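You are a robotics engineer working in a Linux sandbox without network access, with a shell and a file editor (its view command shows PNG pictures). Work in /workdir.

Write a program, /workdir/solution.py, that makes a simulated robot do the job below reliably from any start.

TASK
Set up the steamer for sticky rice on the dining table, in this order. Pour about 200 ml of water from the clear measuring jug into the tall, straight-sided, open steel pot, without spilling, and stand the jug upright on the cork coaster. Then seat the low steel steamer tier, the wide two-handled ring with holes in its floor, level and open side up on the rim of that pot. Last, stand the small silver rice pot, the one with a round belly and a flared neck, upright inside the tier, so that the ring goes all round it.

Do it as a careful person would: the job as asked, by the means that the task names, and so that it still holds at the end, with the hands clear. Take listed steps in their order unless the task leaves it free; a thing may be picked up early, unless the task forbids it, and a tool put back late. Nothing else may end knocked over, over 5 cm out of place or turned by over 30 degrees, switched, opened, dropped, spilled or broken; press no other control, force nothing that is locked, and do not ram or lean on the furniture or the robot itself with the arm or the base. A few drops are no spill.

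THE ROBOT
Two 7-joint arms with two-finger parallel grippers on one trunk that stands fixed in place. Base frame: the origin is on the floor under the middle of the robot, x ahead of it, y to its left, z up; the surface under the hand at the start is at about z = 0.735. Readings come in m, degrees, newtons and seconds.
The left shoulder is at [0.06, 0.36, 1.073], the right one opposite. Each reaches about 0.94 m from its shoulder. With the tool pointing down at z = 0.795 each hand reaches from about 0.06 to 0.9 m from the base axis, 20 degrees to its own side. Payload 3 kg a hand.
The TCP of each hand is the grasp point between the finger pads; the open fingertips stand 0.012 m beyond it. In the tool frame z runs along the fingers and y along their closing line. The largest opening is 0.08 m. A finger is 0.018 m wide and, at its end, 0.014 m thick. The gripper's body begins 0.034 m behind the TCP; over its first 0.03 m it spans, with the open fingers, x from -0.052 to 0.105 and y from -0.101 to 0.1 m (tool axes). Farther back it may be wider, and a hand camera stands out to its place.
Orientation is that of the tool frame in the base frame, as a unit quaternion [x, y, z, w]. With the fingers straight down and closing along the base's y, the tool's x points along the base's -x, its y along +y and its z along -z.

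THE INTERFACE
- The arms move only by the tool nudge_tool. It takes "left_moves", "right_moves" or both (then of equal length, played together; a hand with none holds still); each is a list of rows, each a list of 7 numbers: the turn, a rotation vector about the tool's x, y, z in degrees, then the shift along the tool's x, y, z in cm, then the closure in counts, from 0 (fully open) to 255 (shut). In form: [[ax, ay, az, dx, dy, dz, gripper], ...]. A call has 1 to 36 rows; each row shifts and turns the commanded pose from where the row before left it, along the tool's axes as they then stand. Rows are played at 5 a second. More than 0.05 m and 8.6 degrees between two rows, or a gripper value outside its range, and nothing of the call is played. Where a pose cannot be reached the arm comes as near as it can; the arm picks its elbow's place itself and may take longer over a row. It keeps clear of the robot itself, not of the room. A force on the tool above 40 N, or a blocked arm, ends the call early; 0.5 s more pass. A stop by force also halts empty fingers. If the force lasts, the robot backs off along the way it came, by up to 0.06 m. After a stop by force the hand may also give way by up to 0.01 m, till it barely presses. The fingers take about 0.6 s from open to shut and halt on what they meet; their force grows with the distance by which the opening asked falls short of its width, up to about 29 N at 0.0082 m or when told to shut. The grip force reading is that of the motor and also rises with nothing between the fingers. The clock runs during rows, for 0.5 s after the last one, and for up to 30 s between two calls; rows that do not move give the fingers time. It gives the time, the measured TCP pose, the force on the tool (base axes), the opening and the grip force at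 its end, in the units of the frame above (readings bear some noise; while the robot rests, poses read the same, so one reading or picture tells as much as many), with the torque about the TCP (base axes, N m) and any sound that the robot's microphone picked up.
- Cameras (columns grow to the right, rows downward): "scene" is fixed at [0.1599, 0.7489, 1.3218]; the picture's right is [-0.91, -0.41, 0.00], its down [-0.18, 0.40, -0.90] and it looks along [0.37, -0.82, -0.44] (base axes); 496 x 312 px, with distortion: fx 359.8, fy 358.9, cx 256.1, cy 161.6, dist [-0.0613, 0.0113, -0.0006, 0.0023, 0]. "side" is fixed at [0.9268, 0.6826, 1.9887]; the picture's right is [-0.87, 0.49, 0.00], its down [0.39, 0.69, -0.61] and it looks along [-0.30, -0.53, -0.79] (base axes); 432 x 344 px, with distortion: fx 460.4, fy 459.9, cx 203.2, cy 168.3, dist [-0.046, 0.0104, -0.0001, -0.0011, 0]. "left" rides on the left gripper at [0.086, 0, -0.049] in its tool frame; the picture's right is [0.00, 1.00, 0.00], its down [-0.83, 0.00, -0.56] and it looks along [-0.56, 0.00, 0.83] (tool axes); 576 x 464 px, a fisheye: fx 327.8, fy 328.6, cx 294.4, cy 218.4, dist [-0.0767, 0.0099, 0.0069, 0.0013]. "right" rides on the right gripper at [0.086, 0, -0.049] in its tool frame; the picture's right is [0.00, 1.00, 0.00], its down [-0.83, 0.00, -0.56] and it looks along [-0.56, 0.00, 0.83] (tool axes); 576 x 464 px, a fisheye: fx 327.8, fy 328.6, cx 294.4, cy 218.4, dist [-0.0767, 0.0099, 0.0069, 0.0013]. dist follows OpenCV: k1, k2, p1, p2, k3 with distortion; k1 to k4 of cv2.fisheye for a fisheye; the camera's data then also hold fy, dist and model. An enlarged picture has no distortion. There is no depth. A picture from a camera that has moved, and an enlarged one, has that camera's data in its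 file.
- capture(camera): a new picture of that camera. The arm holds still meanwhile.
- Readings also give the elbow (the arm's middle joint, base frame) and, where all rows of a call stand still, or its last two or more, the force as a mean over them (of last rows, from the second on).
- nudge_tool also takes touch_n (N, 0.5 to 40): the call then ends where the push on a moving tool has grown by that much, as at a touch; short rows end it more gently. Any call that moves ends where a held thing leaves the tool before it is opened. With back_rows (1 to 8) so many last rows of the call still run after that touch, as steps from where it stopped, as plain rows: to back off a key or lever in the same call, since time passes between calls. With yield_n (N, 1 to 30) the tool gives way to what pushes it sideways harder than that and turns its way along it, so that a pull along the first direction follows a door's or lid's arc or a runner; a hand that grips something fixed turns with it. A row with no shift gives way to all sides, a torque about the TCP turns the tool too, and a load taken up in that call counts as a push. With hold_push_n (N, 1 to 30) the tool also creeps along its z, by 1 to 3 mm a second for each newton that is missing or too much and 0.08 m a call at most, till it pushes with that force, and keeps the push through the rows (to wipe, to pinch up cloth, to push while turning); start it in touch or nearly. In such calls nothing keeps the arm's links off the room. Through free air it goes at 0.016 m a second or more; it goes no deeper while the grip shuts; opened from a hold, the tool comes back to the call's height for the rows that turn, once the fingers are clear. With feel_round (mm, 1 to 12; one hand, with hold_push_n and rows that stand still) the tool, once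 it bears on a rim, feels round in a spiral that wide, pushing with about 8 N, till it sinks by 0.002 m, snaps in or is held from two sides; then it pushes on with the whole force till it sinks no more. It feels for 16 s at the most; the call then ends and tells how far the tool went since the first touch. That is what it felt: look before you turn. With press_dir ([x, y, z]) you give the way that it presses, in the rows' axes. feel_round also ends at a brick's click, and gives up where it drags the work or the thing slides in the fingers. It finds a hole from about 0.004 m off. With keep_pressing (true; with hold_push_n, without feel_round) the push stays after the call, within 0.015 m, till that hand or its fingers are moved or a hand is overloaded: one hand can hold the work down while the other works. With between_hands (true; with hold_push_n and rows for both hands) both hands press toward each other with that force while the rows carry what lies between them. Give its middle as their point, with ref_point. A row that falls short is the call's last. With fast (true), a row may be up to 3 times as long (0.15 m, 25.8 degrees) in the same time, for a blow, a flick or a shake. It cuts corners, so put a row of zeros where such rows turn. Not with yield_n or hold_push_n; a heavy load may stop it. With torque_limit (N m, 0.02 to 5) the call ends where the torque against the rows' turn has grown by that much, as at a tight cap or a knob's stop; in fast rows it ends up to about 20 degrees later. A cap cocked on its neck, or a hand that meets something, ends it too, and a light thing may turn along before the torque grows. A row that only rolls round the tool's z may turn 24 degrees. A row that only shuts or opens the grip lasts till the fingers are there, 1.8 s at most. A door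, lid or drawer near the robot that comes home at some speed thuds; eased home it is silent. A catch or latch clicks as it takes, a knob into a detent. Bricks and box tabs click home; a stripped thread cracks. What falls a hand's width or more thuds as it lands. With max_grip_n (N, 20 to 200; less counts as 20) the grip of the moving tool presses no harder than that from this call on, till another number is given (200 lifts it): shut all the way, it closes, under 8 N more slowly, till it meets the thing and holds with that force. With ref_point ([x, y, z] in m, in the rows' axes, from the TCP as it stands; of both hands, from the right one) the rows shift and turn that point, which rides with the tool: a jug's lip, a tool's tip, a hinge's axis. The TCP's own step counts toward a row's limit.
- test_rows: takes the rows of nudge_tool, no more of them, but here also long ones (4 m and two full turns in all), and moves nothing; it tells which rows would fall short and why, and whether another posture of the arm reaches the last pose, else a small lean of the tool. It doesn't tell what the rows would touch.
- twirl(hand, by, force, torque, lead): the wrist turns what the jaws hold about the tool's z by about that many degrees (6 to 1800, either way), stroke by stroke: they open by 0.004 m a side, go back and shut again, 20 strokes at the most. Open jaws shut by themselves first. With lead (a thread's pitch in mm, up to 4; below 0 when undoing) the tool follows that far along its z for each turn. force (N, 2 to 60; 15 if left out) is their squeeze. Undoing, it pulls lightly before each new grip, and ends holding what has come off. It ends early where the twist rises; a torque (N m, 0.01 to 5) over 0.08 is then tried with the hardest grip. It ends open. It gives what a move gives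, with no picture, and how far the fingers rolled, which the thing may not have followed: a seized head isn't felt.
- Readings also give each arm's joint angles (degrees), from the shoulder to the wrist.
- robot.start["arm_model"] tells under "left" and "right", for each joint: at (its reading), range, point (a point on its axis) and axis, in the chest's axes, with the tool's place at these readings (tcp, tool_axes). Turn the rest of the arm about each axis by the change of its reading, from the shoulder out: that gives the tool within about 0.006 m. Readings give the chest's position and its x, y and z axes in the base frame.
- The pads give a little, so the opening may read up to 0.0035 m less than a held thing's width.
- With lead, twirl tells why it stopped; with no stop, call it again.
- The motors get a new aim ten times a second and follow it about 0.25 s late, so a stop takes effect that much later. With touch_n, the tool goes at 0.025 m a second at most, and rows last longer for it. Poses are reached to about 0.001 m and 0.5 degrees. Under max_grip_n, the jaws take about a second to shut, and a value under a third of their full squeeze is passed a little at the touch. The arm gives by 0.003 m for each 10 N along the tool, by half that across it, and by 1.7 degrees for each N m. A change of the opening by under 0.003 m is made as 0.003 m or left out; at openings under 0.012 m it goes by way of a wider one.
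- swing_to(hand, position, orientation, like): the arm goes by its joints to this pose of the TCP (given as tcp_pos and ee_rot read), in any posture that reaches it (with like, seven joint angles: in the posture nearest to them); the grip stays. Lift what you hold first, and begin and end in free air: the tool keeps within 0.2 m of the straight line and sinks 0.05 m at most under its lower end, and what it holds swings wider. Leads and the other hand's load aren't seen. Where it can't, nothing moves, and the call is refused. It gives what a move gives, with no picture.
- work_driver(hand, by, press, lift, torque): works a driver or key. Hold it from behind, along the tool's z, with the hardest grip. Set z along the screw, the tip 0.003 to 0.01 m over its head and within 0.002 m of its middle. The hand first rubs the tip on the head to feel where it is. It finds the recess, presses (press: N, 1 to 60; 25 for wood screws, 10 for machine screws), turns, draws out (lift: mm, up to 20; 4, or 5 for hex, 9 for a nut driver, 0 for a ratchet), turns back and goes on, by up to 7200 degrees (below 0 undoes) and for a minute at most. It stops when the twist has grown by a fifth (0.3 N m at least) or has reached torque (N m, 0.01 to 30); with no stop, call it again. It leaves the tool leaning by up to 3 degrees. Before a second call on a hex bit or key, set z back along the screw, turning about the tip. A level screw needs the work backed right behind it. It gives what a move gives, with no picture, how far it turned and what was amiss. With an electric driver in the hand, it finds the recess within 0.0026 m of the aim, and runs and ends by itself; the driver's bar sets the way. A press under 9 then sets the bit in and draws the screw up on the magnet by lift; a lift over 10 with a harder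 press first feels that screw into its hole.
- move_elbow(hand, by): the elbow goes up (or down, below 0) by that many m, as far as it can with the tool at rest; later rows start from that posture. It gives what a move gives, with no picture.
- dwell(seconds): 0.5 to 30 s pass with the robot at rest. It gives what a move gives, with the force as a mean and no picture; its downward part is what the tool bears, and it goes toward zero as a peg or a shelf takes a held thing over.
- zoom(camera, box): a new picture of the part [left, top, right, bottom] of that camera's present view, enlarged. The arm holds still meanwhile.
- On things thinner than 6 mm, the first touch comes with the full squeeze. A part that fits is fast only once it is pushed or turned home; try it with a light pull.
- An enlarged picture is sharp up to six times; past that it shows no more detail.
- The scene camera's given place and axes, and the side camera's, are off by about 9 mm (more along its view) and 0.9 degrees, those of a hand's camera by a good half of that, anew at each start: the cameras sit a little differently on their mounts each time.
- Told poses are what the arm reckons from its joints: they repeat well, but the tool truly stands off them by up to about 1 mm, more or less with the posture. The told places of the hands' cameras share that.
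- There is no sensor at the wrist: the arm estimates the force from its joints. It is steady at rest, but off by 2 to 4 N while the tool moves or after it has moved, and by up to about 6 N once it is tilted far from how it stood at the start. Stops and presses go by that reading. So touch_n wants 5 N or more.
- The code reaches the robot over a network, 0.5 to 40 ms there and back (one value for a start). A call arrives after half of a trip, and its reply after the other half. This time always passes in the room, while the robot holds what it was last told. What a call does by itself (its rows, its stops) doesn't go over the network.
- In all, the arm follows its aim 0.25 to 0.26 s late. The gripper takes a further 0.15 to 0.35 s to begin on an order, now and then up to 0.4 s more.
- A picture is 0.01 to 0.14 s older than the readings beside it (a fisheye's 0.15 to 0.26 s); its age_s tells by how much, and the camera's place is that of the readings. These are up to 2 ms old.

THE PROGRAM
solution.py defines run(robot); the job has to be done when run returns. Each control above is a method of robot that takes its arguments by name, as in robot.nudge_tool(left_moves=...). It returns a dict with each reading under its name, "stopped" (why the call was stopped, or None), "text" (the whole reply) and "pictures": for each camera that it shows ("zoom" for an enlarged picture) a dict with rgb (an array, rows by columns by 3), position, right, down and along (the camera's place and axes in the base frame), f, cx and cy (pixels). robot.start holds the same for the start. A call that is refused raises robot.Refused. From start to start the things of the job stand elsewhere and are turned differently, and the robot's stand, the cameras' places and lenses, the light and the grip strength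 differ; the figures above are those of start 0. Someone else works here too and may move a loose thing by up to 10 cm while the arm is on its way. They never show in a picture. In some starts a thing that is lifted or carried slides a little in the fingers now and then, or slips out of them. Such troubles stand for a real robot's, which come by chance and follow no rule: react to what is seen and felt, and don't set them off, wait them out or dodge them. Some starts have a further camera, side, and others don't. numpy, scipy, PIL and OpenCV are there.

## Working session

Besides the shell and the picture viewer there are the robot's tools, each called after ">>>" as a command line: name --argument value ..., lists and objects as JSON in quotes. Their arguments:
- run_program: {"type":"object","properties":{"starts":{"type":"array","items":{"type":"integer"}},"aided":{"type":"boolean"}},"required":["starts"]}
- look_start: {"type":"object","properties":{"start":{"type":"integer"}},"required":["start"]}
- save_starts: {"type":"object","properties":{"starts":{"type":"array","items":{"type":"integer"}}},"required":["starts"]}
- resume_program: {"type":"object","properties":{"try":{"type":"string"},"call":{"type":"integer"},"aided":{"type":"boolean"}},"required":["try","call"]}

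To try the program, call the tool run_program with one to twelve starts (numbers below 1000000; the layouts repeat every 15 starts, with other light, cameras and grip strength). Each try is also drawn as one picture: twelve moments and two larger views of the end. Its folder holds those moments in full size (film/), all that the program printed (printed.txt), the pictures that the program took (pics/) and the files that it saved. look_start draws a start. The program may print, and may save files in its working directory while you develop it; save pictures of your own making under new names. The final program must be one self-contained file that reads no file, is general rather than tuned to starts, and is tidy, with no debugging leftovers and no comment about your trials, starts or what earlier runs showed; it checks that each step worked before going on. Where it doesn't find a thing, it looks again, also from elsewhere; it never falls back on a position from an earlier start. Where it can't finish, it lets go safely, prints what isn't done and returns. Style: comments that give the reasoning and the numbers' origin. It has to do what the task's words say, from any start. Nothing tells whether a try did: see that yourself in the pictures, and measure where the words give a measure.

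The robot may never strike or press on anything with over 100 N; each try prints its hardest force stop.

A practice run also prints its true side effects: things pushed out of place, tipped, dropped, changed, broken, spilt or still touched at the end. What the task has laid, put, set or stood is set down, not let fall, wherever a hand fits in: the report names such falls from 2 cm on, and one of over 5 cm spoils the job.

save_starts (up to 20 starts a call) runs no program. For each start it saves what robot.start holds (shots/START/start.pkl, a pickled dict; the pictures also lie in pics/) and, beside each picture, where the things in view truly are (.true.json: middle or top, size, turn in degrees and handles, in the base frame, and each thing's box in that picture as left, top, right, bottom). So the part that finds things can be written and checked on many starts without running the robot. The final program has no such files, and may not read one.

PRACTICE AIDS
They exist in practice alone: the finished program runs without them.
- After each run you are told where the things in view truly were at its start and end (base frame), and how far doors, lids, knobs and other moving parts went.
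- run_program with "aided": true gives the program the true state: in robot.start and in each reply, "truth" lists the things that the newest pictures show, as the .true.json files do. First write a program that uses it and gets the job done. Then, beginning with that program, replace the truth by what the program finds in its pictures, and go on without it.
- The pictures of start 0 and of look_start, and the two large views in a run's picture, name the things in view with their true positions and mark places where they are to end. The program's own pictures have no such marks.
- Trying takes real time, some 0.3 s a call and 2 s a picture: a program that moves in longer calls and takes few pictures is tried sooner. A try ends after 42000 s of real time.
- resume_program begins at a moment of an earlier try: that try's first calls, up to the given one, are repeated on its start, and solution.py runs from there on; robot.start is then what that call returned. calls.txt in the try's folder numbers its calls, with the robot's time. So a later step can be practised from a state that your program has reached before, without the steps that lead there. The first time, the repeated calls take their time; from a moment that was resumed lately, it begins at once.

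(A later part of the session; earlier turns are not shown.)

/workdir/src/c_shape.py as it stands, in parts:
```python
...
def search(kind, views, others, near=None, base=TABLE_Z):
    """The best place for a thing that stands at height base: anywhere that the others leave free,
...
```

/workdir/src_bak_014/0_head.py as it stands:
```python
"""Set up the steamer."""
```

```bash
cd /workdir; grep -n "rice" runs/022_start56/log.txt | cut -c1-170 | head -16; echo; cut -c1-200 runs/022_start58/log.txt | sed -n 9,75p | grep -v handles
```

```text
6:[51 #28 r98]   stand rice pot L4 0.6838 0.3866 0.878 d1.4 a0.45  err [-0.2  1.6  0.5] yaw +0 tilt 0/0.0
48:[188 #121 r445] take rice pot left 
49:[192 #125 r452]   stand rice pot L34 0.6841 0.3878 0.878 d1.3 a0.48 [0.46, 0.49] err [0.1 2.8 0.5] yaw +0 tilt 0/0.0
50:[198 #130 r462]   stand rice pot L35 0.6844 0.3859 0.878 d2.0 a0.31 [0.31, 0.31] err [0.4 0.9 0.5] yaw +0 tilt 0/0.0
51:[203 #134 r471]   stand rice pot L36 0.6849 0.3860 0.878 d0.5 a0.14 [0.21, 0.11] err [0.9 1.  0.5] yaw +0 tilt 0/0.0
52:[203 #134 r471]   stand rice pot L37 0.6580 0.2760 0.878 d2.0 a0.11 [0.0, 0.16] err [ -26.  -109.     0.5] yaw +0 tilt 0/0.0
53:[203 #134 r471] FAIL in take the rice pot is not where it was
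56:[218 #144 r496]   stand rice pot L38 0.6840 0.3881 0.878 d2.2 a0.47 [0.47, 0.48] err [-0.   3.1  0.5] yaw +0 tilt 0/0.0
57:[218 #144 r496] take rice pot left 
58:[220 #148 r502]   stand rice pot L39 0.6840 0.3875 0.878 d0.6 a0.49 [0.5, 0.48] err [0.  2.5 0.5] yaw +0 tilt 0/0.0
59:[227 #153 r514]   stand rice pot L40 0.6842 0.3858 0.878 d1.7 a0.27 [0.3, 0.23] err [0.2 0.8 0.5] yaw +0 tilt 0/0.0
60:[227 #153 r515]   stand rice pot L41 0.6842 0.3858 0.878 d0.3 a0.27 [0.31, 0.23] err [0.2 0.8 0.5] yaw +0 tilt 0/0.0
61:[232 #157 r525]   stand rice pot L42 0.6836 0.3897 0.878 d2.2 a0.16 [0.12, 0.18] err [-0.4  4.7  0.5] yaw +0 tilt 0/0.0
62:[232 #157 r525]   stand rice pot L43 0.6579 0.2766 0.878 d5.0 a0.11 [0.0, 0.15] err [ -26.1 -108.4    0.5] yaw +0 tilt 0/0.0
63:[232 #157 r525] FAIL in take the rice pot is not where it was
66:[246 #167 r552]   stand rice pot L44 0.6844 0.3870 0.878 d0.6 a0.48 [0.52, 0.44] err [0.4 2.  0.5] yaw +0 tilt 0/0.0

[73 #31 r152] take jug left 
[77 #35 r161]   stand jug L8 0.4413 0.0029 0.845 d2.9 a0.45 [0.5, 0.41] err [ 3.   1.7 -0. ] yaw +0 tilt 0/0.0
[82 #41 r171]   stand jug L10 0.4397 -0.0003 0.845 d3.6 a0.31 [0.31, 0.3] err [ 1.5 -2.2  0. ] yaw -2 tilt 0/0.0
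[86 #45 r180]   stand jug L11 0.4392 -0.0002 0.845 d0.5 a0.31 [0.38, 0.26] err [ 1.  -2.1  0. ] yaw -2 tilt 0/0.0
[91 #48 r223] STOP stopped in row 6 (left hand): the held thing left the tool; the commanded pose is now the measured one {'left_wrist_force': [-0.6, 1.3, -1.7], 'left_opening': 0.0, 'right_wrist_forc
[91 #48 r223] FAIL in take the left arm did not get there (stopped in row 6 (left hand): the held thing left the tool; the commanded pose is now the measured one)
[91 #48 r223] recover left 
[91 #48 r223] release left z 0.9211
[101 #54 r257] take jug left 
[106 #58 r266]   stand jug L12 0.4460 0.0111 0.845 d13.2 a0.46 [0.54, 0.39] err [3.8 1.1 0. ] yaw +2 tilt 0/0.0
[110 #64 r276]   stand jug L14 0.4453 0.0122 0.845 d1.3 a0.32 [0.33, 0.32] err [2.8 3.7 0. ] yaw +6 tilt 0/0.0
[114 #68 r283]   stand jug L15 0.4459 0.0119 0.845 d0.7 a0.31 [0.36, 0.28] err [3.5 3.5 0. ] yaw +6 tilt 0/0.0
[122 #74 r358]   held jug L16 a0.36 [0.45, 0.31] axis [0.8 3.1] r 42.2 depth 13.7 x -2.9 open 0.0029 err [0.7 2.  0.8] yaw +5 tilt 0/1.5
[127 #78 r371]   held jug L17 a0.37 [0.48, 0.31] axis [0.7 3.2] r 42.1 depth 13.7 x -2.7 open 0.0029 err [0.8 2.  0.7] yaw +5 tilt 0/1.5
[127 #78 r371]   water L18 278 ml a0.45 ['279 0.42', '275 0.48']
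[127 #78 r371] put left 
[135 #85 r392]   held jug L19 a0.53 [0.49, 0.56] axis [0.3 3. ] r 41.4 depth 13.2 x -1.7 open 0.0029 err [-2.   2.5  1.1] yaw +4 tilt 1/0.6
[135 #85 r392]   stand coaster L20 0.4087 0.1403 0.741 d2.8 a0.61 [0.51, 0.71] err [-1.3  0.3  0. ] yaw +0 tilt 0/0.0
[142 #89 r408]   held jug L21 a0.49 [0.56, 0.45] axis [-0.1  2. ] r 40.6 depth 12.8 x -1.5 open 0.0029 err [-1.8  2.6  1.4] yaw +4 tilt 1/1.0
[142 #89 r409]   stand coaster L22 0.4095 0.1403 0.741 d0.8 a0.30 [0.26, 0.34] err [-0.5  0.3  0. ] yaw +0 tilt 0/0.0
[144 #90 r413] set_down  left 
[146 #91 r418] STOP stopped in row 8 (left hand): the force on the tool changed by as much as was asked; the commanded pose now lies on the row's line, as far along as the tool got {'left_wrist_force'
[146 #91 r418] release left z 0.8522
[150 #93 r423] is_seated jug left 
[155 #97 r431]   stand jug L23 0.4092 0.1418 0.851 d1.1 a0.50 [0.51, 0.49] err [-2.8  3.8 -0. ] yaw +4 tilt 0/0.0
[155 #98 r433]   stand coaster L25 0.4096 0.1402 0.741 d0.2 a0.28 [0.24, 0.32] err [-0.4  0.2  0. ] yaw +0 tilt 0/0.0
[155 #98 r433]   stand coaster L26 0.4096 0.1403 0.741 d6.5 a0.28 [0.24, 0.32] err [-0.4  0.3  0. ] yaw +0 tilt 0/0.0
[161 #101 r442] take tier right 
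[166 #105 r453]   stand tier L27 0.5539 -0.2315 0.813 d1.6 a0.55 [0.54, 0.56] err [ 0.9 -1.5 -0. ] yaw -0 tilt 0/0.0
[172 #111 r468]   stand tier L29 0.5500 -0.2369 0.813 d6.6 a0.07 [0.05, 0.08] err [ 1.  47.1 -0. ] yaw -0 tilt 0/0.0
[172 #111 r468]   stand tier L30 0.5495 -0.2854 0.813 d1.6 a0.45 [0.29, 0.52] err [ 0.5 -1.4 -0. ] yaw -90 tilt 0/0.0
[172 #111 r468] FAIL in take the tier has been moved
[172 #111 r468] recover right 
[172 #111 r468] release right 
[182 #117 r500] take tier right 
[186 #121 r514]   stand tier L31 0.5496 -0.2853 0.813 d0.2 a0.60 [0.56, 0.63] err [ 0.6 -1.3 -0. ] yaw -0 tilt 0/0.0
[192 #127 r537]   stand tier L33 0.5499 -0.2854 0.813 d0.3 a0.54 [0.39, 0.6] err [ 0.9 -1.4 -0. ] yaw -0 tilt 0/0.0
[197 #131 r555]   stand tier L34 0.5500 -0.2856 0.813 d0.3 a0.36 [0.17, 0.43] err [ 1.  -1.6 -0. ] yaw -0 tilt 0/0.0
[203 #134 r570] STOP stopped in row 7 (right hand): the held thing left the tool; the commanded pose is now the measured one {'left_wrist_force': [0.9, -0.5, -0.6], 'left_opening': 0.0419, 'right_wris
[203 #134 r570] FAIL in take the right arm did not get there (stopped in row 7 (right hand): the held thing left the tool; the commanded pose is now the measured one)
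[203 #134 r570] recover right 
[203 #134 r570] release right z 0.9047
[213 #140 r604] take tier right 
[217 #144 r616]   stand tier L35 0.5466 -0.2908 0.813 d6.2 a0.54 [0.52, 0.56] err [ 0.6 -1.8 -0. ] yaw +1 tilt 0/0.0
[222 #150 r635]   stand tier L37 0.5457 -0.2897 0.813 d1.4 a0.54 [0.63, 0.51] err [-0.3 -0.7 -0. ] yaw +3 tilt 0/0.0
[227 #154 r650]   stand tier L38 0.5471 -0.2905 0.813 d1.7 a0.36 [0.14, 0.44] err [ 1.1 -1.5 -0. ] yaw +3 tilt 0/0.0
[233 #157 r664] STOP stopped in row 7 (right hand): the held thing left the tool; the commanded pose is now the measured one {'left_wrist_force': [0.1, 0.7, 0.1], 'left_opening': 0.0419, 'right_wrist_
[233 #157 r664] FAIL in take the right arm did not get there (stopped in row 7 (right hand): the held thing left the tool; the commanded pose is now the measured one)
[233 #157 r664] recover right 
[233 #157 r664] release right z 0.9128
[242 #163 r692] take tier right 
[246 #167 r705]   stand tier L39 0.5363 -0.2786 0.813 d16.1 a0.59 [0.58, 0.6] err [ 1.3 -1.6 -0. ] yaw -7 tilt 0/0.0
[252 #173 r724]   stand tier L41 0.5357 -0.2783 0.813 d0.6 a0.52 [0.53, 0.52] err [ 0.7 -1.3 -0. ] yaw +1 tilt 0/0.0
[257 #177 r738]   stand tier L42 0.5368 -0.2787 0.813 d1.2 a0.36 [0.15, 0.44] err [ 1.8 -1.7 -0. ] yaw +1 tilt 0/0.0
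[262 #180 r749] STOP stopped in row 7 (right hand): the held thing left the tool; the commanded pose is now the measured one {'left_wrist_force': [1.3, 0.5, -1.0], 'left_opening': 0.0419, 'right_wrist
[262 #180 r749] FAIL in take the right arm did not get there (stopped in row 7 (right hand): the held thing left the tool; the commanded pose is now the measured one)
[262 #180 r749] recover right 
[262 #180 r749] release right z 0.9048
[273 #186 r774] take tier right 
```

```bash
cd /workdir && python - <<'EOF'
import glob,re
# agreement of every true fit, by kind and stage
for f in sorted(glob.glob('runs/022_start*/log.txt')):
    out=[]
    for l in open(f):
        m=re.search(r'  (stand|held) (jug|tier|rice pot|pot|coaster) L\d+ .*?a(-?[0-9.]+) .*err \[([^\]]*)\]',l)
        if m:
            e=[float(x) for x in m.group(4).split()]; d=sum(x*x for x in e)**.5
            if d<15: out.append('%s%s%s%s'%('^' if m.group(1)=='held' else '',m.group(2)[0].upper(),m.group(3)[2:],'(%.0f)'%d if d>6 else ''))
    print(f.split('/')[1][4:],' '.join(out[:46]))
EOF
```

```text
start33 P60 T59 R49 C33 J39 J49 J37 J33 ^J54 ^J53 ^J50 C48 ^J37 C23 J45 C22 T57 T46 T58 T57 T39 ^T55 ^T44 P30 ^T43 P29 P28 T65 R51 R37 R31 ^R30 ^R30 T65 ^R29 T63 R56
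start36 P52 T54 R40 C40 J43 J36 J27 ^J29 ^J29(6) ^J39 C45 ^J28 C20 J50 C29 T43(12) T34(12) T24(14) T24(14) ^T36(7) ^T39 P27(9) P27(9) ^T41 P26(8) P26(8) T43 R47 R32 R24 ^R19 ^R22(7) T59 ^R30(11) T56 R53
start55 P62 T61 R50 C45 J44 J28 J22 ^J32 ^J32 ^J48 C64 ^J48 C30 J57 C29 T67 T39 T29 ^T44 ^T47 P32 ^T45 P28 P29 T71 R54 R36 R29 R29 ^R39 ^R29 T63 ^R32 T61 R51
start56 P56 T60 R45 C44 J47 J34 J31 ^J51 ^J51 ^J50 C56 ^J44 C28 C28 J53 C36 T59 T46 T45 ^T45 ^T48 P31 ^T48 P30 T68 R48 R31 R14 R47 R49 R27 R27 R16 R48 R48 R31 R15 R48 R47 R29 R29 R13 R50 R50 R30 R14
start57 P60 T61 R49 C43 J48 J36 J35 ^J45(6) ^J47(6) ^J54 C64 ^J49 C27 J49 C29 T69 T50 T33 ^T42 ^T43 P35 ^T41 P31 T71 R51 R37 R28 R28 ^R33 ^R28 T61 ^R36 T59 R53
start58 P61 T58 R45 C42 J33 J45 J31 J31 J46 J32 J31 ^J36 ^J37 ^J53 C61 ^J49 C30 J50 C28 C28 T55 T45 T60 T54 T36 T54 T54 T36 T59 T52 T36 T59 T51 T35 ^T54 ^T48 P32 ^T48 P29 P29 T62 R54 R39 R30 ^R32 ^R27
start59 P58 T62 R47 C36 J45 J33 J30 ^J37 ^J37 ^J54 C46 ^J35 C23 C23 J48 C26 T61 T42 T35 ^T52 ^T44 P32 ^T47 P28 P28 T70 R48 R39 R46 R33 R29 ^R25 ^R28 T59 ^R37 T57 R48
start61 P62 T61 R50 C47 J34 J39 ^J48 ^J50 ^J59 C63 ^J51 C38 J58 C36 T60 T44 T33 ^T49 ^T41 P36 ^T40 P34 T70 R53 R42 R34 ^R36 ^R39 T66 ^R40 T63 R54
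start62 P61 T60 R44 C41 J50 J37 J40 ^J42 ^J43 ^J51 C60 ^J44 C34 J53 C32 T64 T55 T43 ^T46 ^T47 P34 ^T45 P32 T69 R56 R42 R31 ^R27 ^R26 T63 ^R36 T59 R56
start64 P60 T61 R51 C38 J49 J36 J34 ^J50 ^J51 ^J52 C57 ^J54 C26 J50 C27 T69 T57 T38 ^T49 ^T46 P32 ^T46 P28 P28 T68 R56 R38 R31 ^R33 ^R28 T59 ^R34 T55 R52
start65 P63 T59 R52 C45 J51 J39 J38 ^J43 ^J45 ^J49 C60 ^J44 C32 J52 C31 T69 T46 T37 ^T38 ^T39 P32 ^T35 P27 P27 T68 R54 R39 R29 R29 ^R41 ^R33 T63 ^R35 T58 R53
start67 P55 T59 R49 C36 J42 J36 J35 ^J48 ^J49 ^J42 C54 ^J31 C22 C22 J42 C28 T68 T45 T34 ^T38 ^T37 P28 P28 ^T42 P26 P26 T67 R48 R32 R26 R26 ^R23 ^R38 T54 ^R33 T52 R50
```

```bash
cd /workdir && ls && wc -l src/* && cat build.sh && cat src/0_head.py src/a_base.py src/b_arm.py
```

```text
build.sh
dev.py
ex1.py
ex10.py
ex2.py
ex3.py
ex4.py
ex5.py
ex6.py
ex7.py
ex8.py
ex9.py
geo.py
hook.py
lib0.py
mont.py
mounts.pkl
pics
proj0.py
runs
shots
show.py
solution.py
src
src_bak_014
start0
t1.py
t10.py
t11.py
t12.py
t2.py
t3.py
t4.py
t5.py
t6.py
t7.py
t8.py
t9.py
tab.py
v
    9 src/0_head.py
  154 src/a_base.py
  132 src/b_arm.py
  129 src/c_see.py
  142 src/c_shape.py
   42 src/c_water.py
   82 src/d_plan.py
  385 src/e_job.py
 1075 total
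#!/bin/bash
# build.sh [mode guard_seconds]
cd /workdir
cat src/0_head.py src/[a-e]_*.py > solution.py
if [ -n "$1" ]; then printf '\nMODE="%s"; GUARD=%s\n' $1 $2 >> solution.py; cat hook.py >> solution.py; fi
python -c "import solution"; wc -l solution.py
"""Set up the steamer for sticky rice: pour 200 ml of water from the jug into the pot, stand the jug
on the coaster, seat the tier on the pot and stand the rice pot in the tier.

The hands' cameras are first calibrated on the checked tablecloth. The things are then found by laying
their known outlines over the edges in the pictures. Each is pinched by its wall, looked at again just
before the fingers shut and just before it is set down, and seen on its seat before the next step
begins; after a mishap the step starts anew. The water is dosed by the jug's tilt, which follows from
the level seen in it, and the level is read again afterwards.
"""
import contextlib
import itertools

import cv2
import numpy as np
from scipy.optimize import brentq, least_squares, minimize
from scipy.spatial.transform import Rotation

# ----------------------------------------------------------------------------------------------
# The robot (figures from its data sheet) and the things (measured in rectified close pictures)
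# ----------------------------------------------------------------------------------------------
UP = np.array([0.0, 0.0, 1.0])
TABLE_Z = 0.735
HANDS = ("left", "right")
SIDE = {"left": 1, "right": -1}
SHOULDER = {hand: np.array([0.06, 0.36 * SIDE[hand], 1.073]) for hand in HANDS}
TOOL_DOWN = np.diag([-1.0, 1.0, -1.0])          # fingers down, camera toward the robot
CAMERA_ON_TOOL = np.array([0.086, 0.0, -0.049])
CAMERA_PITCH = 34.2                             # degrees between the tool's z and the camera's view
ROW_S, MAX_ROWS = 0.2, 36
OPEN, SHUT = 0, 255
AJAR = 120                                      # 42 mm: 19 mm of play on each side of a thin wall


class Failure(Exception):
    """A step could not be done; the text says why."""


def turn(vector):
    """Rotation matrix of a rotation vector in degrees."""
    return Rotation.from_rotvec(vector, degrees=True).as_matrix()


def heading(degrees):
    """Level unit vector(s) at this azimuth."""
    a = np.radians(degrees)
    return np.stack([np.cos(a), np.sin(a), np.zeros_like(a)], -1)


def azimuth(vector):
    return np.degrees(np.arctan2(vector[1], vector[0]))


def wrap(degrees):
    return (degrees + 180.0) % 360.0 - 180.0


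class Pose:
    """A frame: its origin p and its axes R (columns) in the parent frame."""

    def __init__(self, p, R=np.eye(3)):
        self.p, self.R = np.array(p, float), R

    def __matmul__(self, other):
        return Pose(self.p + self.R @ other.p, self.R @ other.R)

    def inverse(self):
        return Pose(-self.R.T @ self.p, self.R.T)

    def apply(self, points):
        return points @ self.R.T + self.p

    def moved(self, shift):
        return Pose(self.p + shift, self.R)

    def at_height(self, z):
        return Pose([self.p[0], self.p[1], z], self.R)

    def tilt(self):
        """Degrees between the frame's z and the vertical."""
        return np.degrees(np.arccos(np.clip(abs(self.R[2, 2]), 0, 1)))

    def yaw(self):
        return azimuth(self.R[:, 0])


def upright(p, yaw=0.0):
    return Pose(p, turn(yaw * UP))


def box_points(x0, x1, y0, y1, z0, z1):
    """Points about 1 cm apart on the faces of a box."""
    axes = [np.linspace(a, b, int((b - a) / 0.011) + 2) for a, b in ((x0, x1), (y0, y1), (z0, z1))]
    grid = np.stack(np.meshgrid(*axes, indexing="ij"), -1)
    face = np.ones(grid.shape[:3], bool)
    face[1:-1, 1:-1, 1:-1] = False
    return grid[face]


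def tube_points(radius, z0, z1):
    """Points about 1 cm apart on the side of a cylinder about z."""
    ring = radius * heading(np.linspace(0, 360, int(2 * np.pi * radius / 0.011), endpoint=False))
    return np.vstack([ring + z * UP for z in np.linspace(z0, z1, int((z1 - z0) / 0.011) + 2)])


# The hand in the tool frame: body, camera with its stalk, the block opposite it, and the wrist.
HAND_POINTS = np.vstack([box_points(-0.032, 0.032, -0.101, 0.101, -0.11, -0.034),
                         box_points(0.03, 0.105, -0.02, 0.02, -0.11, -0.03),
                         box_points(-0.055, -0.03, -0.02, 0.02, -0.075, -0.034),
                         tube_points(0.06, -0.26, -0.11)])
FINGER_POINTS = box_points(-0.009, 0.009, -0.036, 0.036, -0.034, 0.012)


class Kind:
    """The shape of a round thing. Its frame lies in the middle of its top, x toward a handle."""

    def __init__(self, name, height, radius, rim, foot, neck=None, handle=(), handles=0, wall=None):
        self.name, self.height = name, height
        self.radius = radius                    # of the widest part of the body
        self.rim = rim                          # radii of the edges seen on its top
        self.foot = foot                        # radius of its lowest visible edge
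        self.neck = neck                        # radius and depth of a crease round the body
        self.wall = wall                        # pinch: radius, depth under the rim, flare in degrees
        corners = np.reshape(handle, (-1, 3))   # along the middle of the handle's bar
        bar = [np.linspace(a, b, 6) for a, b in zip(corners, corners[1:])]
        self.bars = [b @ turn(180 * k * UP).T for k in range(handles) for b in bar]
        self.handles = handles
        self.points = np.vstack([tube_points(radius, -height, 0), *self.bars])


# The steel things are pinched as deep as the fingers go, so that one that slides is still held.
# The jug is pinched only as deep as the pads, or the hand's body would stand in the stream.
JUG = Kind("jug", 0.110, 0.043, (0.0433, 0.0405), 0.0395, handles=1, wall=(0.0413, 0.012, 1.8),
           handle=[(0.043, 0, -0.013), (0.078, 0, -0.019), (0.077, 0, -0.076), (0.041, 0, -0.083)])
POT = Kind("pot", 0.190, 0.116, (0.116, 0.112), 0.1135, handles=2,
           handle=[(0.110, -0.030, -0.022), (0.157, -0.028, -0.014),
                   (0.157, 0.028, -0.014), (0.110, 0.030, -0.022)])
TIER = Kind("tier", 0.078, 0.1165, (0.1167, 0.1125), 0.114, handles=2, wall=(0.113, 0.027, 0.0),
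            handle=[(0.110, -0.030, -0.018), (0.157, -0.028, -0.010),
                    (0.157, 0.028, -0.010), (0.110, 0.030, -0.018)])
RICE = Kind("rice pot", 0.143, 0.066, (0.057, 0.055), None, neck=(0.0445, 0.042), wall=(0.047, 0.027, 14.0))
COASTER = Kind("coaster", 0.006, 0.047, (0.0467, 0.040), None)


def standing(kind, xy, yaw=0.0, base=TABLE_Z):
    return upright([xy[0], xy[1], base + kind.height], yaw)


def clearance(points, things):
    """Least distance of the points from the things, taken as solid right down to the table."""
    least = 0.1
    for kind, pose in things.items():
        local = pose.inverse().apply(points)
        gap = np.hypot(local[:, 0], local[:, 1]) - kind.radius
        distance = np.hypot(np.maximum(gap, 0), np.maximum(local[:, 2], 0))
        least = min(least, distance.min())
        near = local[distance < 0.08]
        if kind.bars and len(near):
            offset = near[:, None] - np.vstack(kind.bars)
            offset[..., 2] = np.maximum(offset[..., 2], 0)
            least = min(least, np.linalg.norm(offset, axis=2).min() - 0.005)    # bars are 1 cm thick
    return least


# ----------------------------------------------------------------------------------------------
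# Moving an arm
# ----------------------------------------------------------------------------------------------
def tool_pose(p, yaw=0.0, lean=(0.0, 0.0, 0.0)):
    """The tool pointing down, turned by yaw, then leant by a level rotation vector."""
    return Pose(p, turn(lean) @ turn(yaw * UP) @ TOOL_DOWN)


def camera_pose(eye, yaw, pitch):
    """The tool pose that puts its camera at eye, facing yaw, pitch degrees up from straight down."""
    pose = tool_pose(eye, yaw, (CAMERA_PITCH - pitch) * heading(yaw + 90.0))
    return pose.moved(-pose.R @ CAMERA_ON_TOOL)


class Arm:
    """One arm: smooth paths made of nudge_tool rows, the fingers, and what it can reach."""

    def __init__(self, robot, hand):
        self.robot, self.hand = robot, hand
        self.reading = robot.start
        self.grip = OPEN

    def read(self, name):
        return self.reading[f"{self.hand}_{name}"]

    def pose(self):
        return Pose(self.read("tcp_pos"), Rotation.from_quat(self.read("ee_rot")).as_matrix())

    def coordinates(self, pose):
        """Place, lean and yaw; the yaw is unwrapped so that paths never cross the wrist's stop."""
        z = -pose.R[:, 2]
        axis = np.cross(UP, z)
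        lean = axis * np.degrees(np.arctan2(np.linalg.norm(axis), z[2])) / (np.linalg.norm(axis) + 1e-12)
        yaw = azimuth((turn(-lean) @ pose.R @ TOOL_DOWN)[:, 0])
        middle = self.middle_yaw(pose.p)
        return np.array([*pose.p, *lean, middle + wrap(yaw - middle)])

    def middle_yaw(self, p):
        """The yaw at which the last joint (-209 to 119 degrees) is in the middle of its range."""
        return azimuth(p - SHOULDER[self.hand]) - 45.0 * SIDE[self.hand]

    def twist(self, pose):
        """Degrees from that middle; the joint has 164."""
        return abs(self.coordinates(pose)[6] - self.middle_yaw(pose.p))

    def spare_reach(self, pose):
        """Metres left before the arm is stretched or folded. By the arm model the wrist's centre lies
        0.207 behind the TCP and 0.088 off the tool's axis, and 0.213 to 0.719 from the shoulder."""
        to_wrist = pose.p - 0.207 * pose.R[:, 2] - SHOULDER[self.hand]
        along = to_wrist @ pose.R[:, 2]
        across = np.linalg.norm(to_wrist - along * pose.R[:, 2])
        distance = np.hypot(along, across - 0.088)
        return min(0.719 - distance, distance - 0.213)

    def rows(self, start, poses):
        rows = []
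        for pose in poses:
            step = start.inverse() @ pose
            rotation = Rotation.from_matrix(step.R).as_rotvec(degrees=True)
            rows.append([*map(float, rotation), *map(float, 100 * step.p), self.grip])
            start = pose
        return rows

    def sample(self, path, speed, turn_speed, ramp=0.6):
        """The path as poses one row apart, grouped in calls that each ease in and out."""
        knots = np.array([self.coordinates(pose) for pose in [self.pose(), *path]])
        step = np.diff(knots, axis=0)
        turned = np.linalg.norm(step[:, 3:6], axis=1) + np.abs(step[:, 6])
        lasts = np.maximum(np.linalg.norm(step[:, :3], axis=1) / speed, turned / turn_speed)
        times = np.concatenate([[0], np.cumsum(lasts + 1e-6)])
        count = int(times[-1] / (MAX_ROWS * ROW_S - ramp - 3 * ROW_S)) + 1
        span = times[-1] / count
        n = int(np.ceil((span + ramp) / ROW_S))
        t = (np.arange(n) + 0.5) * ROW_S
        pace = np.minimum(1, np.minimum(t, n * ROW_S - t) / ramp)
        share = np.cumsum(pace) / pace.sum()
        calls = [np.stack([np.interp(span * (k + share), times, c) for c in knots.T], 1)
                 for k in range(count)]
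        return [[tool_pose(c[:3], c[6], c[3:6]) for c in call] for call in calls]

    def play(self, rows, **options):
        self.reading = self.robot.nudge_tool(**{f"{self.hand}_moves": rows}, **options)
        return self.reading["stopped"]

    def go(self, *path, speed=0.2, turn_speed=38.0, **options):
        """Follow the path; return why it was stopped, or None."""
        for poses in self.sample(path, speed, turn_speed):
            stopped = self.play(self.rows(self.pose(), poses), **options)
            if stopped:
                return stopped
        return None

    def miss(self, goal):
        """How far the tool is from the goal, a degree counting as 2 mm."""
        error = self.pose().inverse() @ goal
        angle = np.degrees(Rotation.from_matrix(error.R).magnitude())
        return max(np.linalg.norm(error.p), 0.002 * angle)

    def move(self, *path, **options):
        """Follow the path to its end, or fail."""
        stopped = self.go(*path, **options)
        if not stopped and self.miss(path[-1]) > 0.004:
            stopped = self.go(path[-1], speed=0.05, turn_speed=15.0)
        if stopped or self.miss(path[-1]) > 0.01:
            raise Failure(f"the {self.hand} arm did not get there ({stopped or 'out of reach'})")

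    def can_follow(self, *path):
        """Ask the robot whether the arm could follow this path from where it stands."""
        knots = [self.coordinates(pose) for pose in [self.pose(), *path]]
        poses = []
        for a, b in zip(knots, knots[1:]):      # in turns of under 60 degrees, to keep their sense
            n = int(np.abs(b - a)[3:].max() / 60) + 1
            poses += [tool_pose(c[:3], c[6], c[3:6]) for c in np.linspace(a, b, n + 1)[1:]]
        reply = self.robot.test_rows(**{f"{self.hand}_moves": self.rows(self.pose(), poses)})
        return "would fall short" not in reply["text"]

    def set_grip(self, counts):
        self.grip = counts
        self.play([[0, 0, 0, 0, 0, 0, counts]] * 3)

    def rest(self, seconds):
        self.reading = self.robot.dwell(seconds=seconds)


def pinch(kind, pose, where, side):
    """The tool pose that pinches the thing's wall at this azimuth, with the pads flat on it.
    side says whether the thing's middle lies toward the tool's +y or -y."""
    radius, depth, flare = kind.wall
    out = heading(where)
    return tool_pose(pose.p + radius * out - depth * UP, where + 90.0 * side, flare * np.cross(UP, out))
```

```bash
cd /workdir && cat src/e_job.py
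```

```text
# ----------------------------------------------------------------------------------------------
# The job. One hand works while the other watches from the side, so every look is a stereo pair.
# ----------------------------------------------------------------------------------------------
SURE = 0.29                                     # the agreement that proves a thing; chance gives about 0.1
LIKELY = 0.18                                   # and that bears out a half hidden one where it is expected
SEATED = {JUG: 0.010, TIER: 0.007, RICE: 0.03}  # how far off its seat's middle a thing may end
TRIES = 5


def parked(hand):
    return tool_pose([0.42, 0.45 * SIDE[hand], 1.2])


def apart(a, b):
    return np.linalg.norm((a.p - b.p)[:2])


class Job:
    def __init__(self, robot):
        self.robot = robot
        self.arms = {hand: Arm(robot, hand) for hand in HANDS}
        self.mounts = {hand: Pose((0, 0, 0)) for hand in HANDS}
        self.things = {}                        # the pose in which each thing last stood
        self.lost = []                          # things that were not where they were expected
        self.arm = self.watcher = self.watcher_view = None
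        self.held = self.in_hand = None         # what the working hand holds, and its pose in the tool frame
        self.first_ml = None                    # what the jug held at first
        self.poured_ml = 0.0

    # -- Looking ---------------------------------------------------------------------------------
    def picture(self, arm):
        arm.rest(0.5)                           # a picture is up to 0.26 s older than its camera's place
        return View(self.robot.capture(camera=arm.hand)["pictures"][arm.hand], self.mounts[arm.hand])

    def close_up(self, arm, view, point, radius):
        """An enlarged picture of what lies about the point, by a camera that still has this view."""
        rows, columns = view.rgb.shape[:2]
        half = view.focal[0] * radius / np.linalg.norm(point - view.camera.p)
        u, v = np.clip(view.project(point)[0], 0, [columns, rows])
        box = np.clip([u - half, v - half, u + half, v + half], 0, [columns, rows] * 2)
        reply = self.robot.zoom(camera=arm.hand, box=[int(edge) for edge in box])
        return View(reply["pictures"]["zoom"], self.mounts[arm.hand])

    def look(self, point):
        """The working hand's picture, and the watching hand's of what lies about the point."""
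        return [self.picture(self.arm), self.close_up(self.watcher, self.watcher_view, point, 0.19)]

    def survey(self):
        """Look over the table from both hands, calibrate their cameras and find all five things."""
        shots = [(hand, self.robot.start["pictures"][hand]) for hand in HANDS]
        for hand, arm in self.arms.items():
            arm.grip = AJAR
            arm.move(parked(hand))
        for shift in (0.0, -0.08, 0.08):        # if something isn't found, look again from elsewhere
            for hand, arm in self.arms.items():
                side = SIDE[hand]
                # Widely different turns tell the camera's shift from its tilt.
                for pose in (tool_pose([0.62 + shift, 0.15 * side, 1.17], -90.0 * side),
                             tool_pose([0.58 + shift, 0.12 * side, 1.17], 40.0 * side),
                             camera_pose([0.5 + shift / 2, 0.17 * side, 1.22], 0.0, 0.0),
                             camera_pose([0.42 + shift, 0.45 * side, 1.27], -70.0 * side, 50.0)):
                    arm.move(pose)
                    arm.rest(0.5)
                    shots.append((hand, self.robot.capture(camera=hand)["pictures"][hand]))
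                arm.move(parked(hand))
            self.mounts = calibrate([(hand, View(picture)) for hand, picture in shots])
            views = [View(picture, self.mounts[hand]) for hand, picture in shots]
            self.things, missing = {}, []
            for kind in (POT, TIER, RICE, COASTER, JUG):        # the plainest first
                pose, sure = search(kind, views, self.things)
                if sure > SURE:
                    self.things[kind] = fit_handles(kind, pose, views)
                else:
                    missing.append(kind.name)
            if not missing:
                return
        raise Failure(f"the {' and the '.join(missing)} could not be found")

    def locate(self, kind, views):
        """Bring a standing thing's place up to date; returns how far it lay from where it was
        thought to be, or None if these views don't show it."""
        old = self.things[kind]
        pose, sure = fit_standing(kind, old, views)
        if sure < SURE:                         # it is half hidden, or it has been moved
            pose, elsewhere = search(kind, views, self.things, old.p, old.p[2] - kind.height)
            if elsewhere < max(SURE, sure + 0.05):
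                return 0.0 if sure > LIKELY else None
        self.things[kind] = upright(pose.p, old.yaw())
        return apart(pose, old)

    def has_moved(self, kind, views):
        """Whether someone has moved the thing since it was last seen."""
        distance = self.locate(kind, views)
        if distance is None:
            self.lost.append(kind)
            raise Failure(f"the {kind.name} is not where it was")
        return distance > 0.01

    def view_from_above(self, point, yaw):
        """Put the working hand's camera 0.28 m over the point, looking down as steeply as it can."""
        for pitch in (10.0, 25.0, 40.0, 50.0):
            eye = point + 0.28 * (UP - np.tan(np.radians(pitch)) * heading(yaw))
            pose = camera_pose(eye, yaw, pitch)
            if self.arm.spare_reach(pose) > 0.03:
                break
        self.travel(pose)

    def find(self, kind):
        """Look closely at a thing and at its handles; if it isn't there, search for it from elsewhere,
        on its seat as well as on the table."""
        for offset in (0.0, 50.0, -50.0):
            last = self.things[kind].p
            self.view_from_above(last, azimuth(last - SHOULDER[self.arm.hand]) + offset)
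            views = self.look(last)
            if self.locate(kind, views) is None or agreement(kind, self.things[kind], views) < SURE:
                places = [search(kind, views, self.things)]
                if kind in GOES_ON:
                    on_seat = seat(kind, self.things).p
                    places.append(search(kind, views, self.things, on_seat, on_seat[2] - kind.height))
                pose, sure = max(places, key=lambda place: place[1])
                if sure < SURE:
                    continue
                self.things[kind] = pose
            if kind.handles:
                pose = self.things[kind]
                near = self.close_up(self.arm, views[0], pose.p - 0.02 * UP, kind.radius + 0.06)
                self.things[kind] = fit_handles(kind, pose, [near, views[1]])
            return views
        raise Failure(f"the {kind.name} is not to be seen standing upright")

    def load(self):
        """The pose of the held thing."""
        return self.arm.pose() @ self.in_hand

    def check_load(self, views):
        """See how the held thing hangs in the fingers now."""
        if not self.gripping():
            raise Failure(f"the {self.held.name} is no longer in the fingers")
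        tool = self.arm.pose()
        pose, sure = fit_held(self.held, self.load(), tool, views)
        if sure > LIKELY:
            self.in_hand = tool.inverse() @ pose

    # -- Handling --------------------------------------------------------------------------------
    def gripping(self):
        """Whether a wall, 2 to 5 mm thick, keeps the shut fingers apart."""
        return self.arm.grip == SHUT and 0.0008 < self.arm.read("opening") < 0.012

    def travel(self, goal):
        """Take the empty hand to the goal by way of a height that clears all the things."""
        here = self.arm.pose()
        clear = max(pose.p[2] for pose in self.things.values()) + 0.07
        self.arm.move(here.at_height(max(here.p[2], clear)), goal.at_height(max(goal.p[2], clear)), goal)

    def choose_hands(self, kind):
        """Give the thing to the hand that manages both ends best. Only the left reaches far enough to pour."""
        def merit(arm):
            value, tool = plan_pinches(arm, kind, self.things)[0]
            in_hand = tool.inverse() @ self.things[kind]
            value = min(value, plan_seat(arm, kind, in_hand, self.things, 0.0)[0])
            return value - 0.2 * np.linalg.norm(self.things[kind].p - SHOULDER[arm.hand])
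        self.arm = self.arms["left"] if kind is JUG else max(self.arms.values(), key=merit)
        self.watcher = next(arm for arm in self.arms.values() if arm is not self.arm)
        self.watcher_view = None

    def watch(self, *kinds):
        """Post the free hand 0.38 m to the side of these things, out of the working arm's way. It aims
        at the carrying height, so that its own fingers hide nothing."""
        places = np.array([self.things[kind].p for kind in kinds])
        middle = (places.min(0) + places.max(0)) / 2
        side = SIDE[self.watcher.hand]
        eye = np.array([max(0.42, middle[0] - 0.2), side * (max(side * places[:, 1]) + 0.38), 1.25])
        if self.watcher_view is None or np.linalg.norm(eye - self.watcher_view.camera.p) > 0.12:
            sight = np.append(middle[:2], 1.0) - eye
            pitch = np.degrees(np.arctan2(np.hypot(*sight[:2]), -sight[2]))
            self.watcher.move(camera_pose(eye, azimuth(sight), pitch))
            self.watcher_view = self.picture(self.watcher)

    def take(self, kind):
        """Pinch the thing and lift it to the carrying height."""
        self.find(kind)
        lift = (carry_height(kind, self.things) - self.things[kind].p[2]) * UP
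        for value, tool in plan_pinches(self.arm, kind, self.things):
            if value > 0 and self.arm.can_follow(tool.moved(0.12 * UP), tool, tool.moved(lift)):
                break
        else:
            raise Failure(f"there is no room or reach to take the {kind.name}")
        grasp = self.things[kind].inverse() @ tool
        # Someone may move it meanwhile: look with the fingertips just over the rim, and again astride it.
        over = (kind.wall[1] + 0.03) * UP
        self.travel(tool.moved(over))
        for astride in (False, True):
            if astride:
                tool = self.things[kind] @ grasp
                self.arm.move(tool.moved(over - 0.005 * UP), tool, speed=0.025, touch_n=12)
            if self.has_moved(kind, self.look(self.things[kind].p - 0.04 * UP)):
                raise Failure(f"the {kind.name} has been moved")
        self.arm.set_grip(SHUT)
        if not self.gripping():
            raise Failure(f"the fingers missed the wall of the {kind.name}")
        # The shutting pads square the wall, so the middle comes to lie on their closing line.
        self.held, self.in_hand = kind, grasp.inverse()
        tool = self.arm.pose()
        self.arm.move(tool.moved(0.02 * UP), speed=0.03)
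        self.arm.move(tool.moved(lift), speed=0.08)
        self.check_load(self.look(self.load().p - 0.04 * UP))
        if self.in_hand.inverse().p[2] > -0.003:                # under 15 mm of wall are left between the pads
            raise Failure(f"the {kind.name} has slid to the fingertips")

    def carry(self, goal):
        """Take the held thing, level and at the carrying height, in a straight line to over the goal."""
        def tool(pose):
            return pose.at_height(carry_height(self.held, self.things)) @ self.in_hand.inverse()
        start = upright(self.load().p, self.load().yaw())
        by = self.arm.coordinates(tool(goal))[6] - self.arm.coordinates(tool(start))[6]
        path = [upright(start.p + share * (goal.p - start.p), start.yaw() + share * by)
                for share in np.linspace(0, 1, 9)]
        self.arm.move(*map(tool, path), speed=0.1, turn_speed=30.0)

    def hold_at(self, pose, speed=0.06):
        self.arm.move(pose @ self.in_hand.inverse(), speed=speed, turn_speed=10.0)

    def set_down(self, pose):
        """Lower the held thing from just over this pose till it stands, let go and lift the hand."""
        tool = pose @ self.in_hand.inverse()
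        for _ in range(3):                      # the force reading is rough: a touch far too high is tried again
            self.arm.go(tool.moved(-0.005 * UP), speed=0.012, touch_n=8)
            if self.arm.pose().p[2] < tool.p[2] + 0.005:
                break
        self.things[self.held] = upright(self.load().p, self.load().yaw()).at_height(pose.p[2])
        self.release()

    def release(self):
        self.arm.set_grip(AJAR)
        self.held = None
        self.arm.move(self.arm.pose().moved(0.06 * UP), speed=0.06)

    def put(self):
        """Stand the held thing on its seat, looking at both on the way down."""
        kind, under = self.held, GOES_ON[self.held]
        for _ in range(TRIES):
            value, goal = plan_seat(self.arm, kind, self.in_hand, self.things, self.load().yaw())
            if value < 0:
                raise Failure(f"there is no room or reach to put the {kind.name} on the {under.name}")
            self.carry(goal)
            self.watch(under)
            for gap in (None, 0.02):
                if gap:
                    self.hold_at(seat(kind, self.things, goal.yaw()).moved(gap * UP))
                views = self.look((self.load().p + self.things[under].p) / 2 - 0.05 * UP)
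                self.check_load(views)
                if self.has_moved(under, views if kind is JUG else views[1:]):      # steel blocks the hand's view
                    break
            else:
                goal = seat(kind, self.things, goal.yaw())
                self.hold_at(goal.moved(0.01 * UP))
                self.set_down(goal)
                return
        raise Failure(f"the {under.name} keeps moving")

    def recover(self):
        """After a mishap: stand what is still held back where it came from, and clear the hand."""
        if self.held and self.gripping():
            home = self.things[self.held]
            self.watch(self.held, GOES_ON[self.held], POT)
            self.carry(home)
            self.hold_at(home.moved(0.015 * UP))
            self.set_down(home)
        else:
            self.release()
        self.travel(parked(self.arm.hand))

    def give_up(self):
        """Let go safely: where the thing came from or, failing that, on whatever lies under it."""
        with contextlib.suppress(Failure, self.robot.Refused):
            self.recover()
        with contextlib.suppress(Failure, self.robot.Refused):
            if self.held:
                way_down = self.load().p[2] - self.held.height - TABLE_Z + 0.005
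                self.arm.go(self.arm.pose().moved(-way_down * UP), speed=0.025, touch_n=8)
                self.release()

    # -- Pouring ---------------------------------------------------------------------------------
    def measure(self):
        """Millilitres in the held jug."""
        self.arm.rest(2.0)                      # till the sloshing has died down
        views = self.look(self.load().p - 0.05 * UP)
        self.check_load(views)
        return water_in(self.load(), views)[0]

    def tip(self, ml_now, ml_left):
        """Tip the jug over the pot till it keeps ml_left, and bring it back upright."""
        brim, last = tilt_keeping(ml_now), tilt_keeping(ml_left - 4.0)
        ready, close = brim - 23.0, brim - 13.0
        start = self.arm.pose()

        def pose(tilt):
            return pouring_pose(self.in_hand, self.things[POT], yaw, tilt)
        for _ in range(TRIES):
            along = azimuth(self.things[POT].p - SHOULDER[self.arm.hand])
            for yaw in (along, along - 20.0, along - 40.0):     # turned inward, it needs less reach
                path = [pose(ready).moved(0.035 * UP), *map(pose, np.linspace(close, last, 5))]
                if min(map(self.arm.spare_reach, path)) > 0.025 and self.arm.can_follow(*path):
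                    break
            else:
                raise Failure("the pot is out of reach for pouring")
            self.arm.move(path[0], speed=0.08, turn_speed=25.0)
            self.arm.move(pose(ready).moved(0.01 * UP), pose(close), speed=0.05, turn_speed=10.0)
            if not self.has_moved(POT, self.look(self.things[POT].p)):
                break
            self.arm.move(path[0], speed=0.05, turn_speed=15.0)
        else:
            raise Failure("the pot keeps moving")
        # Briskly, at 15 degrees a second: a thin, slow stream clings to the jug and runs down it.
        stopped = self.arm.go(*map(pose, np.linspace(close, last, 15)[1:]), turn_speed=15.0)
        if not stopped:
            self.arm.rest(1.0)
        self.arm.move(*map(pose, np.linspace(last if not stopped else close, close, 8)), turn_speed=40.0)
        self.arm.rest(2.0)                      # the last drops fall into the pot
        self.arm.move(path[0], speed=0.05, turn_speed=15.0)
        self.arm.move(start, speed=0.08, turn_speed=25.0)

    def pour(self):
        """Pour, read the level again, and top up (twice at most) if too little has gone in."""
        for tips in range(4):
            ml = self.measure()
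            if self.first_ml is None:
                self.first_ml = ml
            self.poured_ml = self.first_ml - ml
            if self.poured_ml > WANTED_ML - MARGIN_ML or ml < MARGIN_ML or tips == 3:
                return
            self.tip(ml, self.first_ml - WANTED_ML)

    # -- The three steps -------------------------------------------------------------------------
    def is_seated(self, kind):
        """See from above whether the thing stands in the middle of its seat."""
        views = self.find(kind)
        if kind is JUG:                         # the other seats are hidden, and were seen just before
            self.locate(COASTER, views)
        error = self.things[kind].p - seat(kind, self.things).p
        return np.hypot(*error[:2]) < SEATED[kind] and abs(error[2]) < 0.003

    def bring(self, kind):
        """Bring a thing to its seat (the jug by way of the pot), starting anew after a mishap."""
        why = None
        for _ in range(TRIES):
            try:
                if why:
                    print(f"Starting the step anew: {why}.")
                    self.recover()
                self.choose_hands(kind)
                self.watch(kind, GOES_ON[kind], POT)
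                while self.lost:
                    self.find(self.lost.pop())
                self.take(kind)
                if kind is JUG:
                    self.pour()
                self.put()
                if self.is_seated(kind):
                    return
                raise Failure(f"the {kind.name} stands off the middle of the {GOES_ON[kind].name}")
            except (Failure, self.robot.Refused) as trouble:
                why = trouble
        raise Failure(why)


def run(robot):
    job = Job(robot)
    steps = {JUG: "pour the water and stand the jug on the coaster",
             TIER: "seat the tier on the pot",
             RICE: "stand the rice pot in the tier"}
    try:
        job.survey()
        for kind in list(steps):
            job.bring(kind)
            del steps[kind]
    except (Failure, robot.Refused) as why:
        if job.arm:
            job.give_up()
        print(f"Stopped: {why}. Not done: {'; '.join(steps.values())}.")
        return
    job.arm.go(parked(job.arm.hand))
    verdict = "Done" if abs(job.poured_ml - WANTED_ML) <= MARGIN_ML else "Done but for the amount"
    print(f"{verdict}: about {job.poured_ml:.0f} of the jug's {job.first_ml:.0f} ml were poured.")
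```

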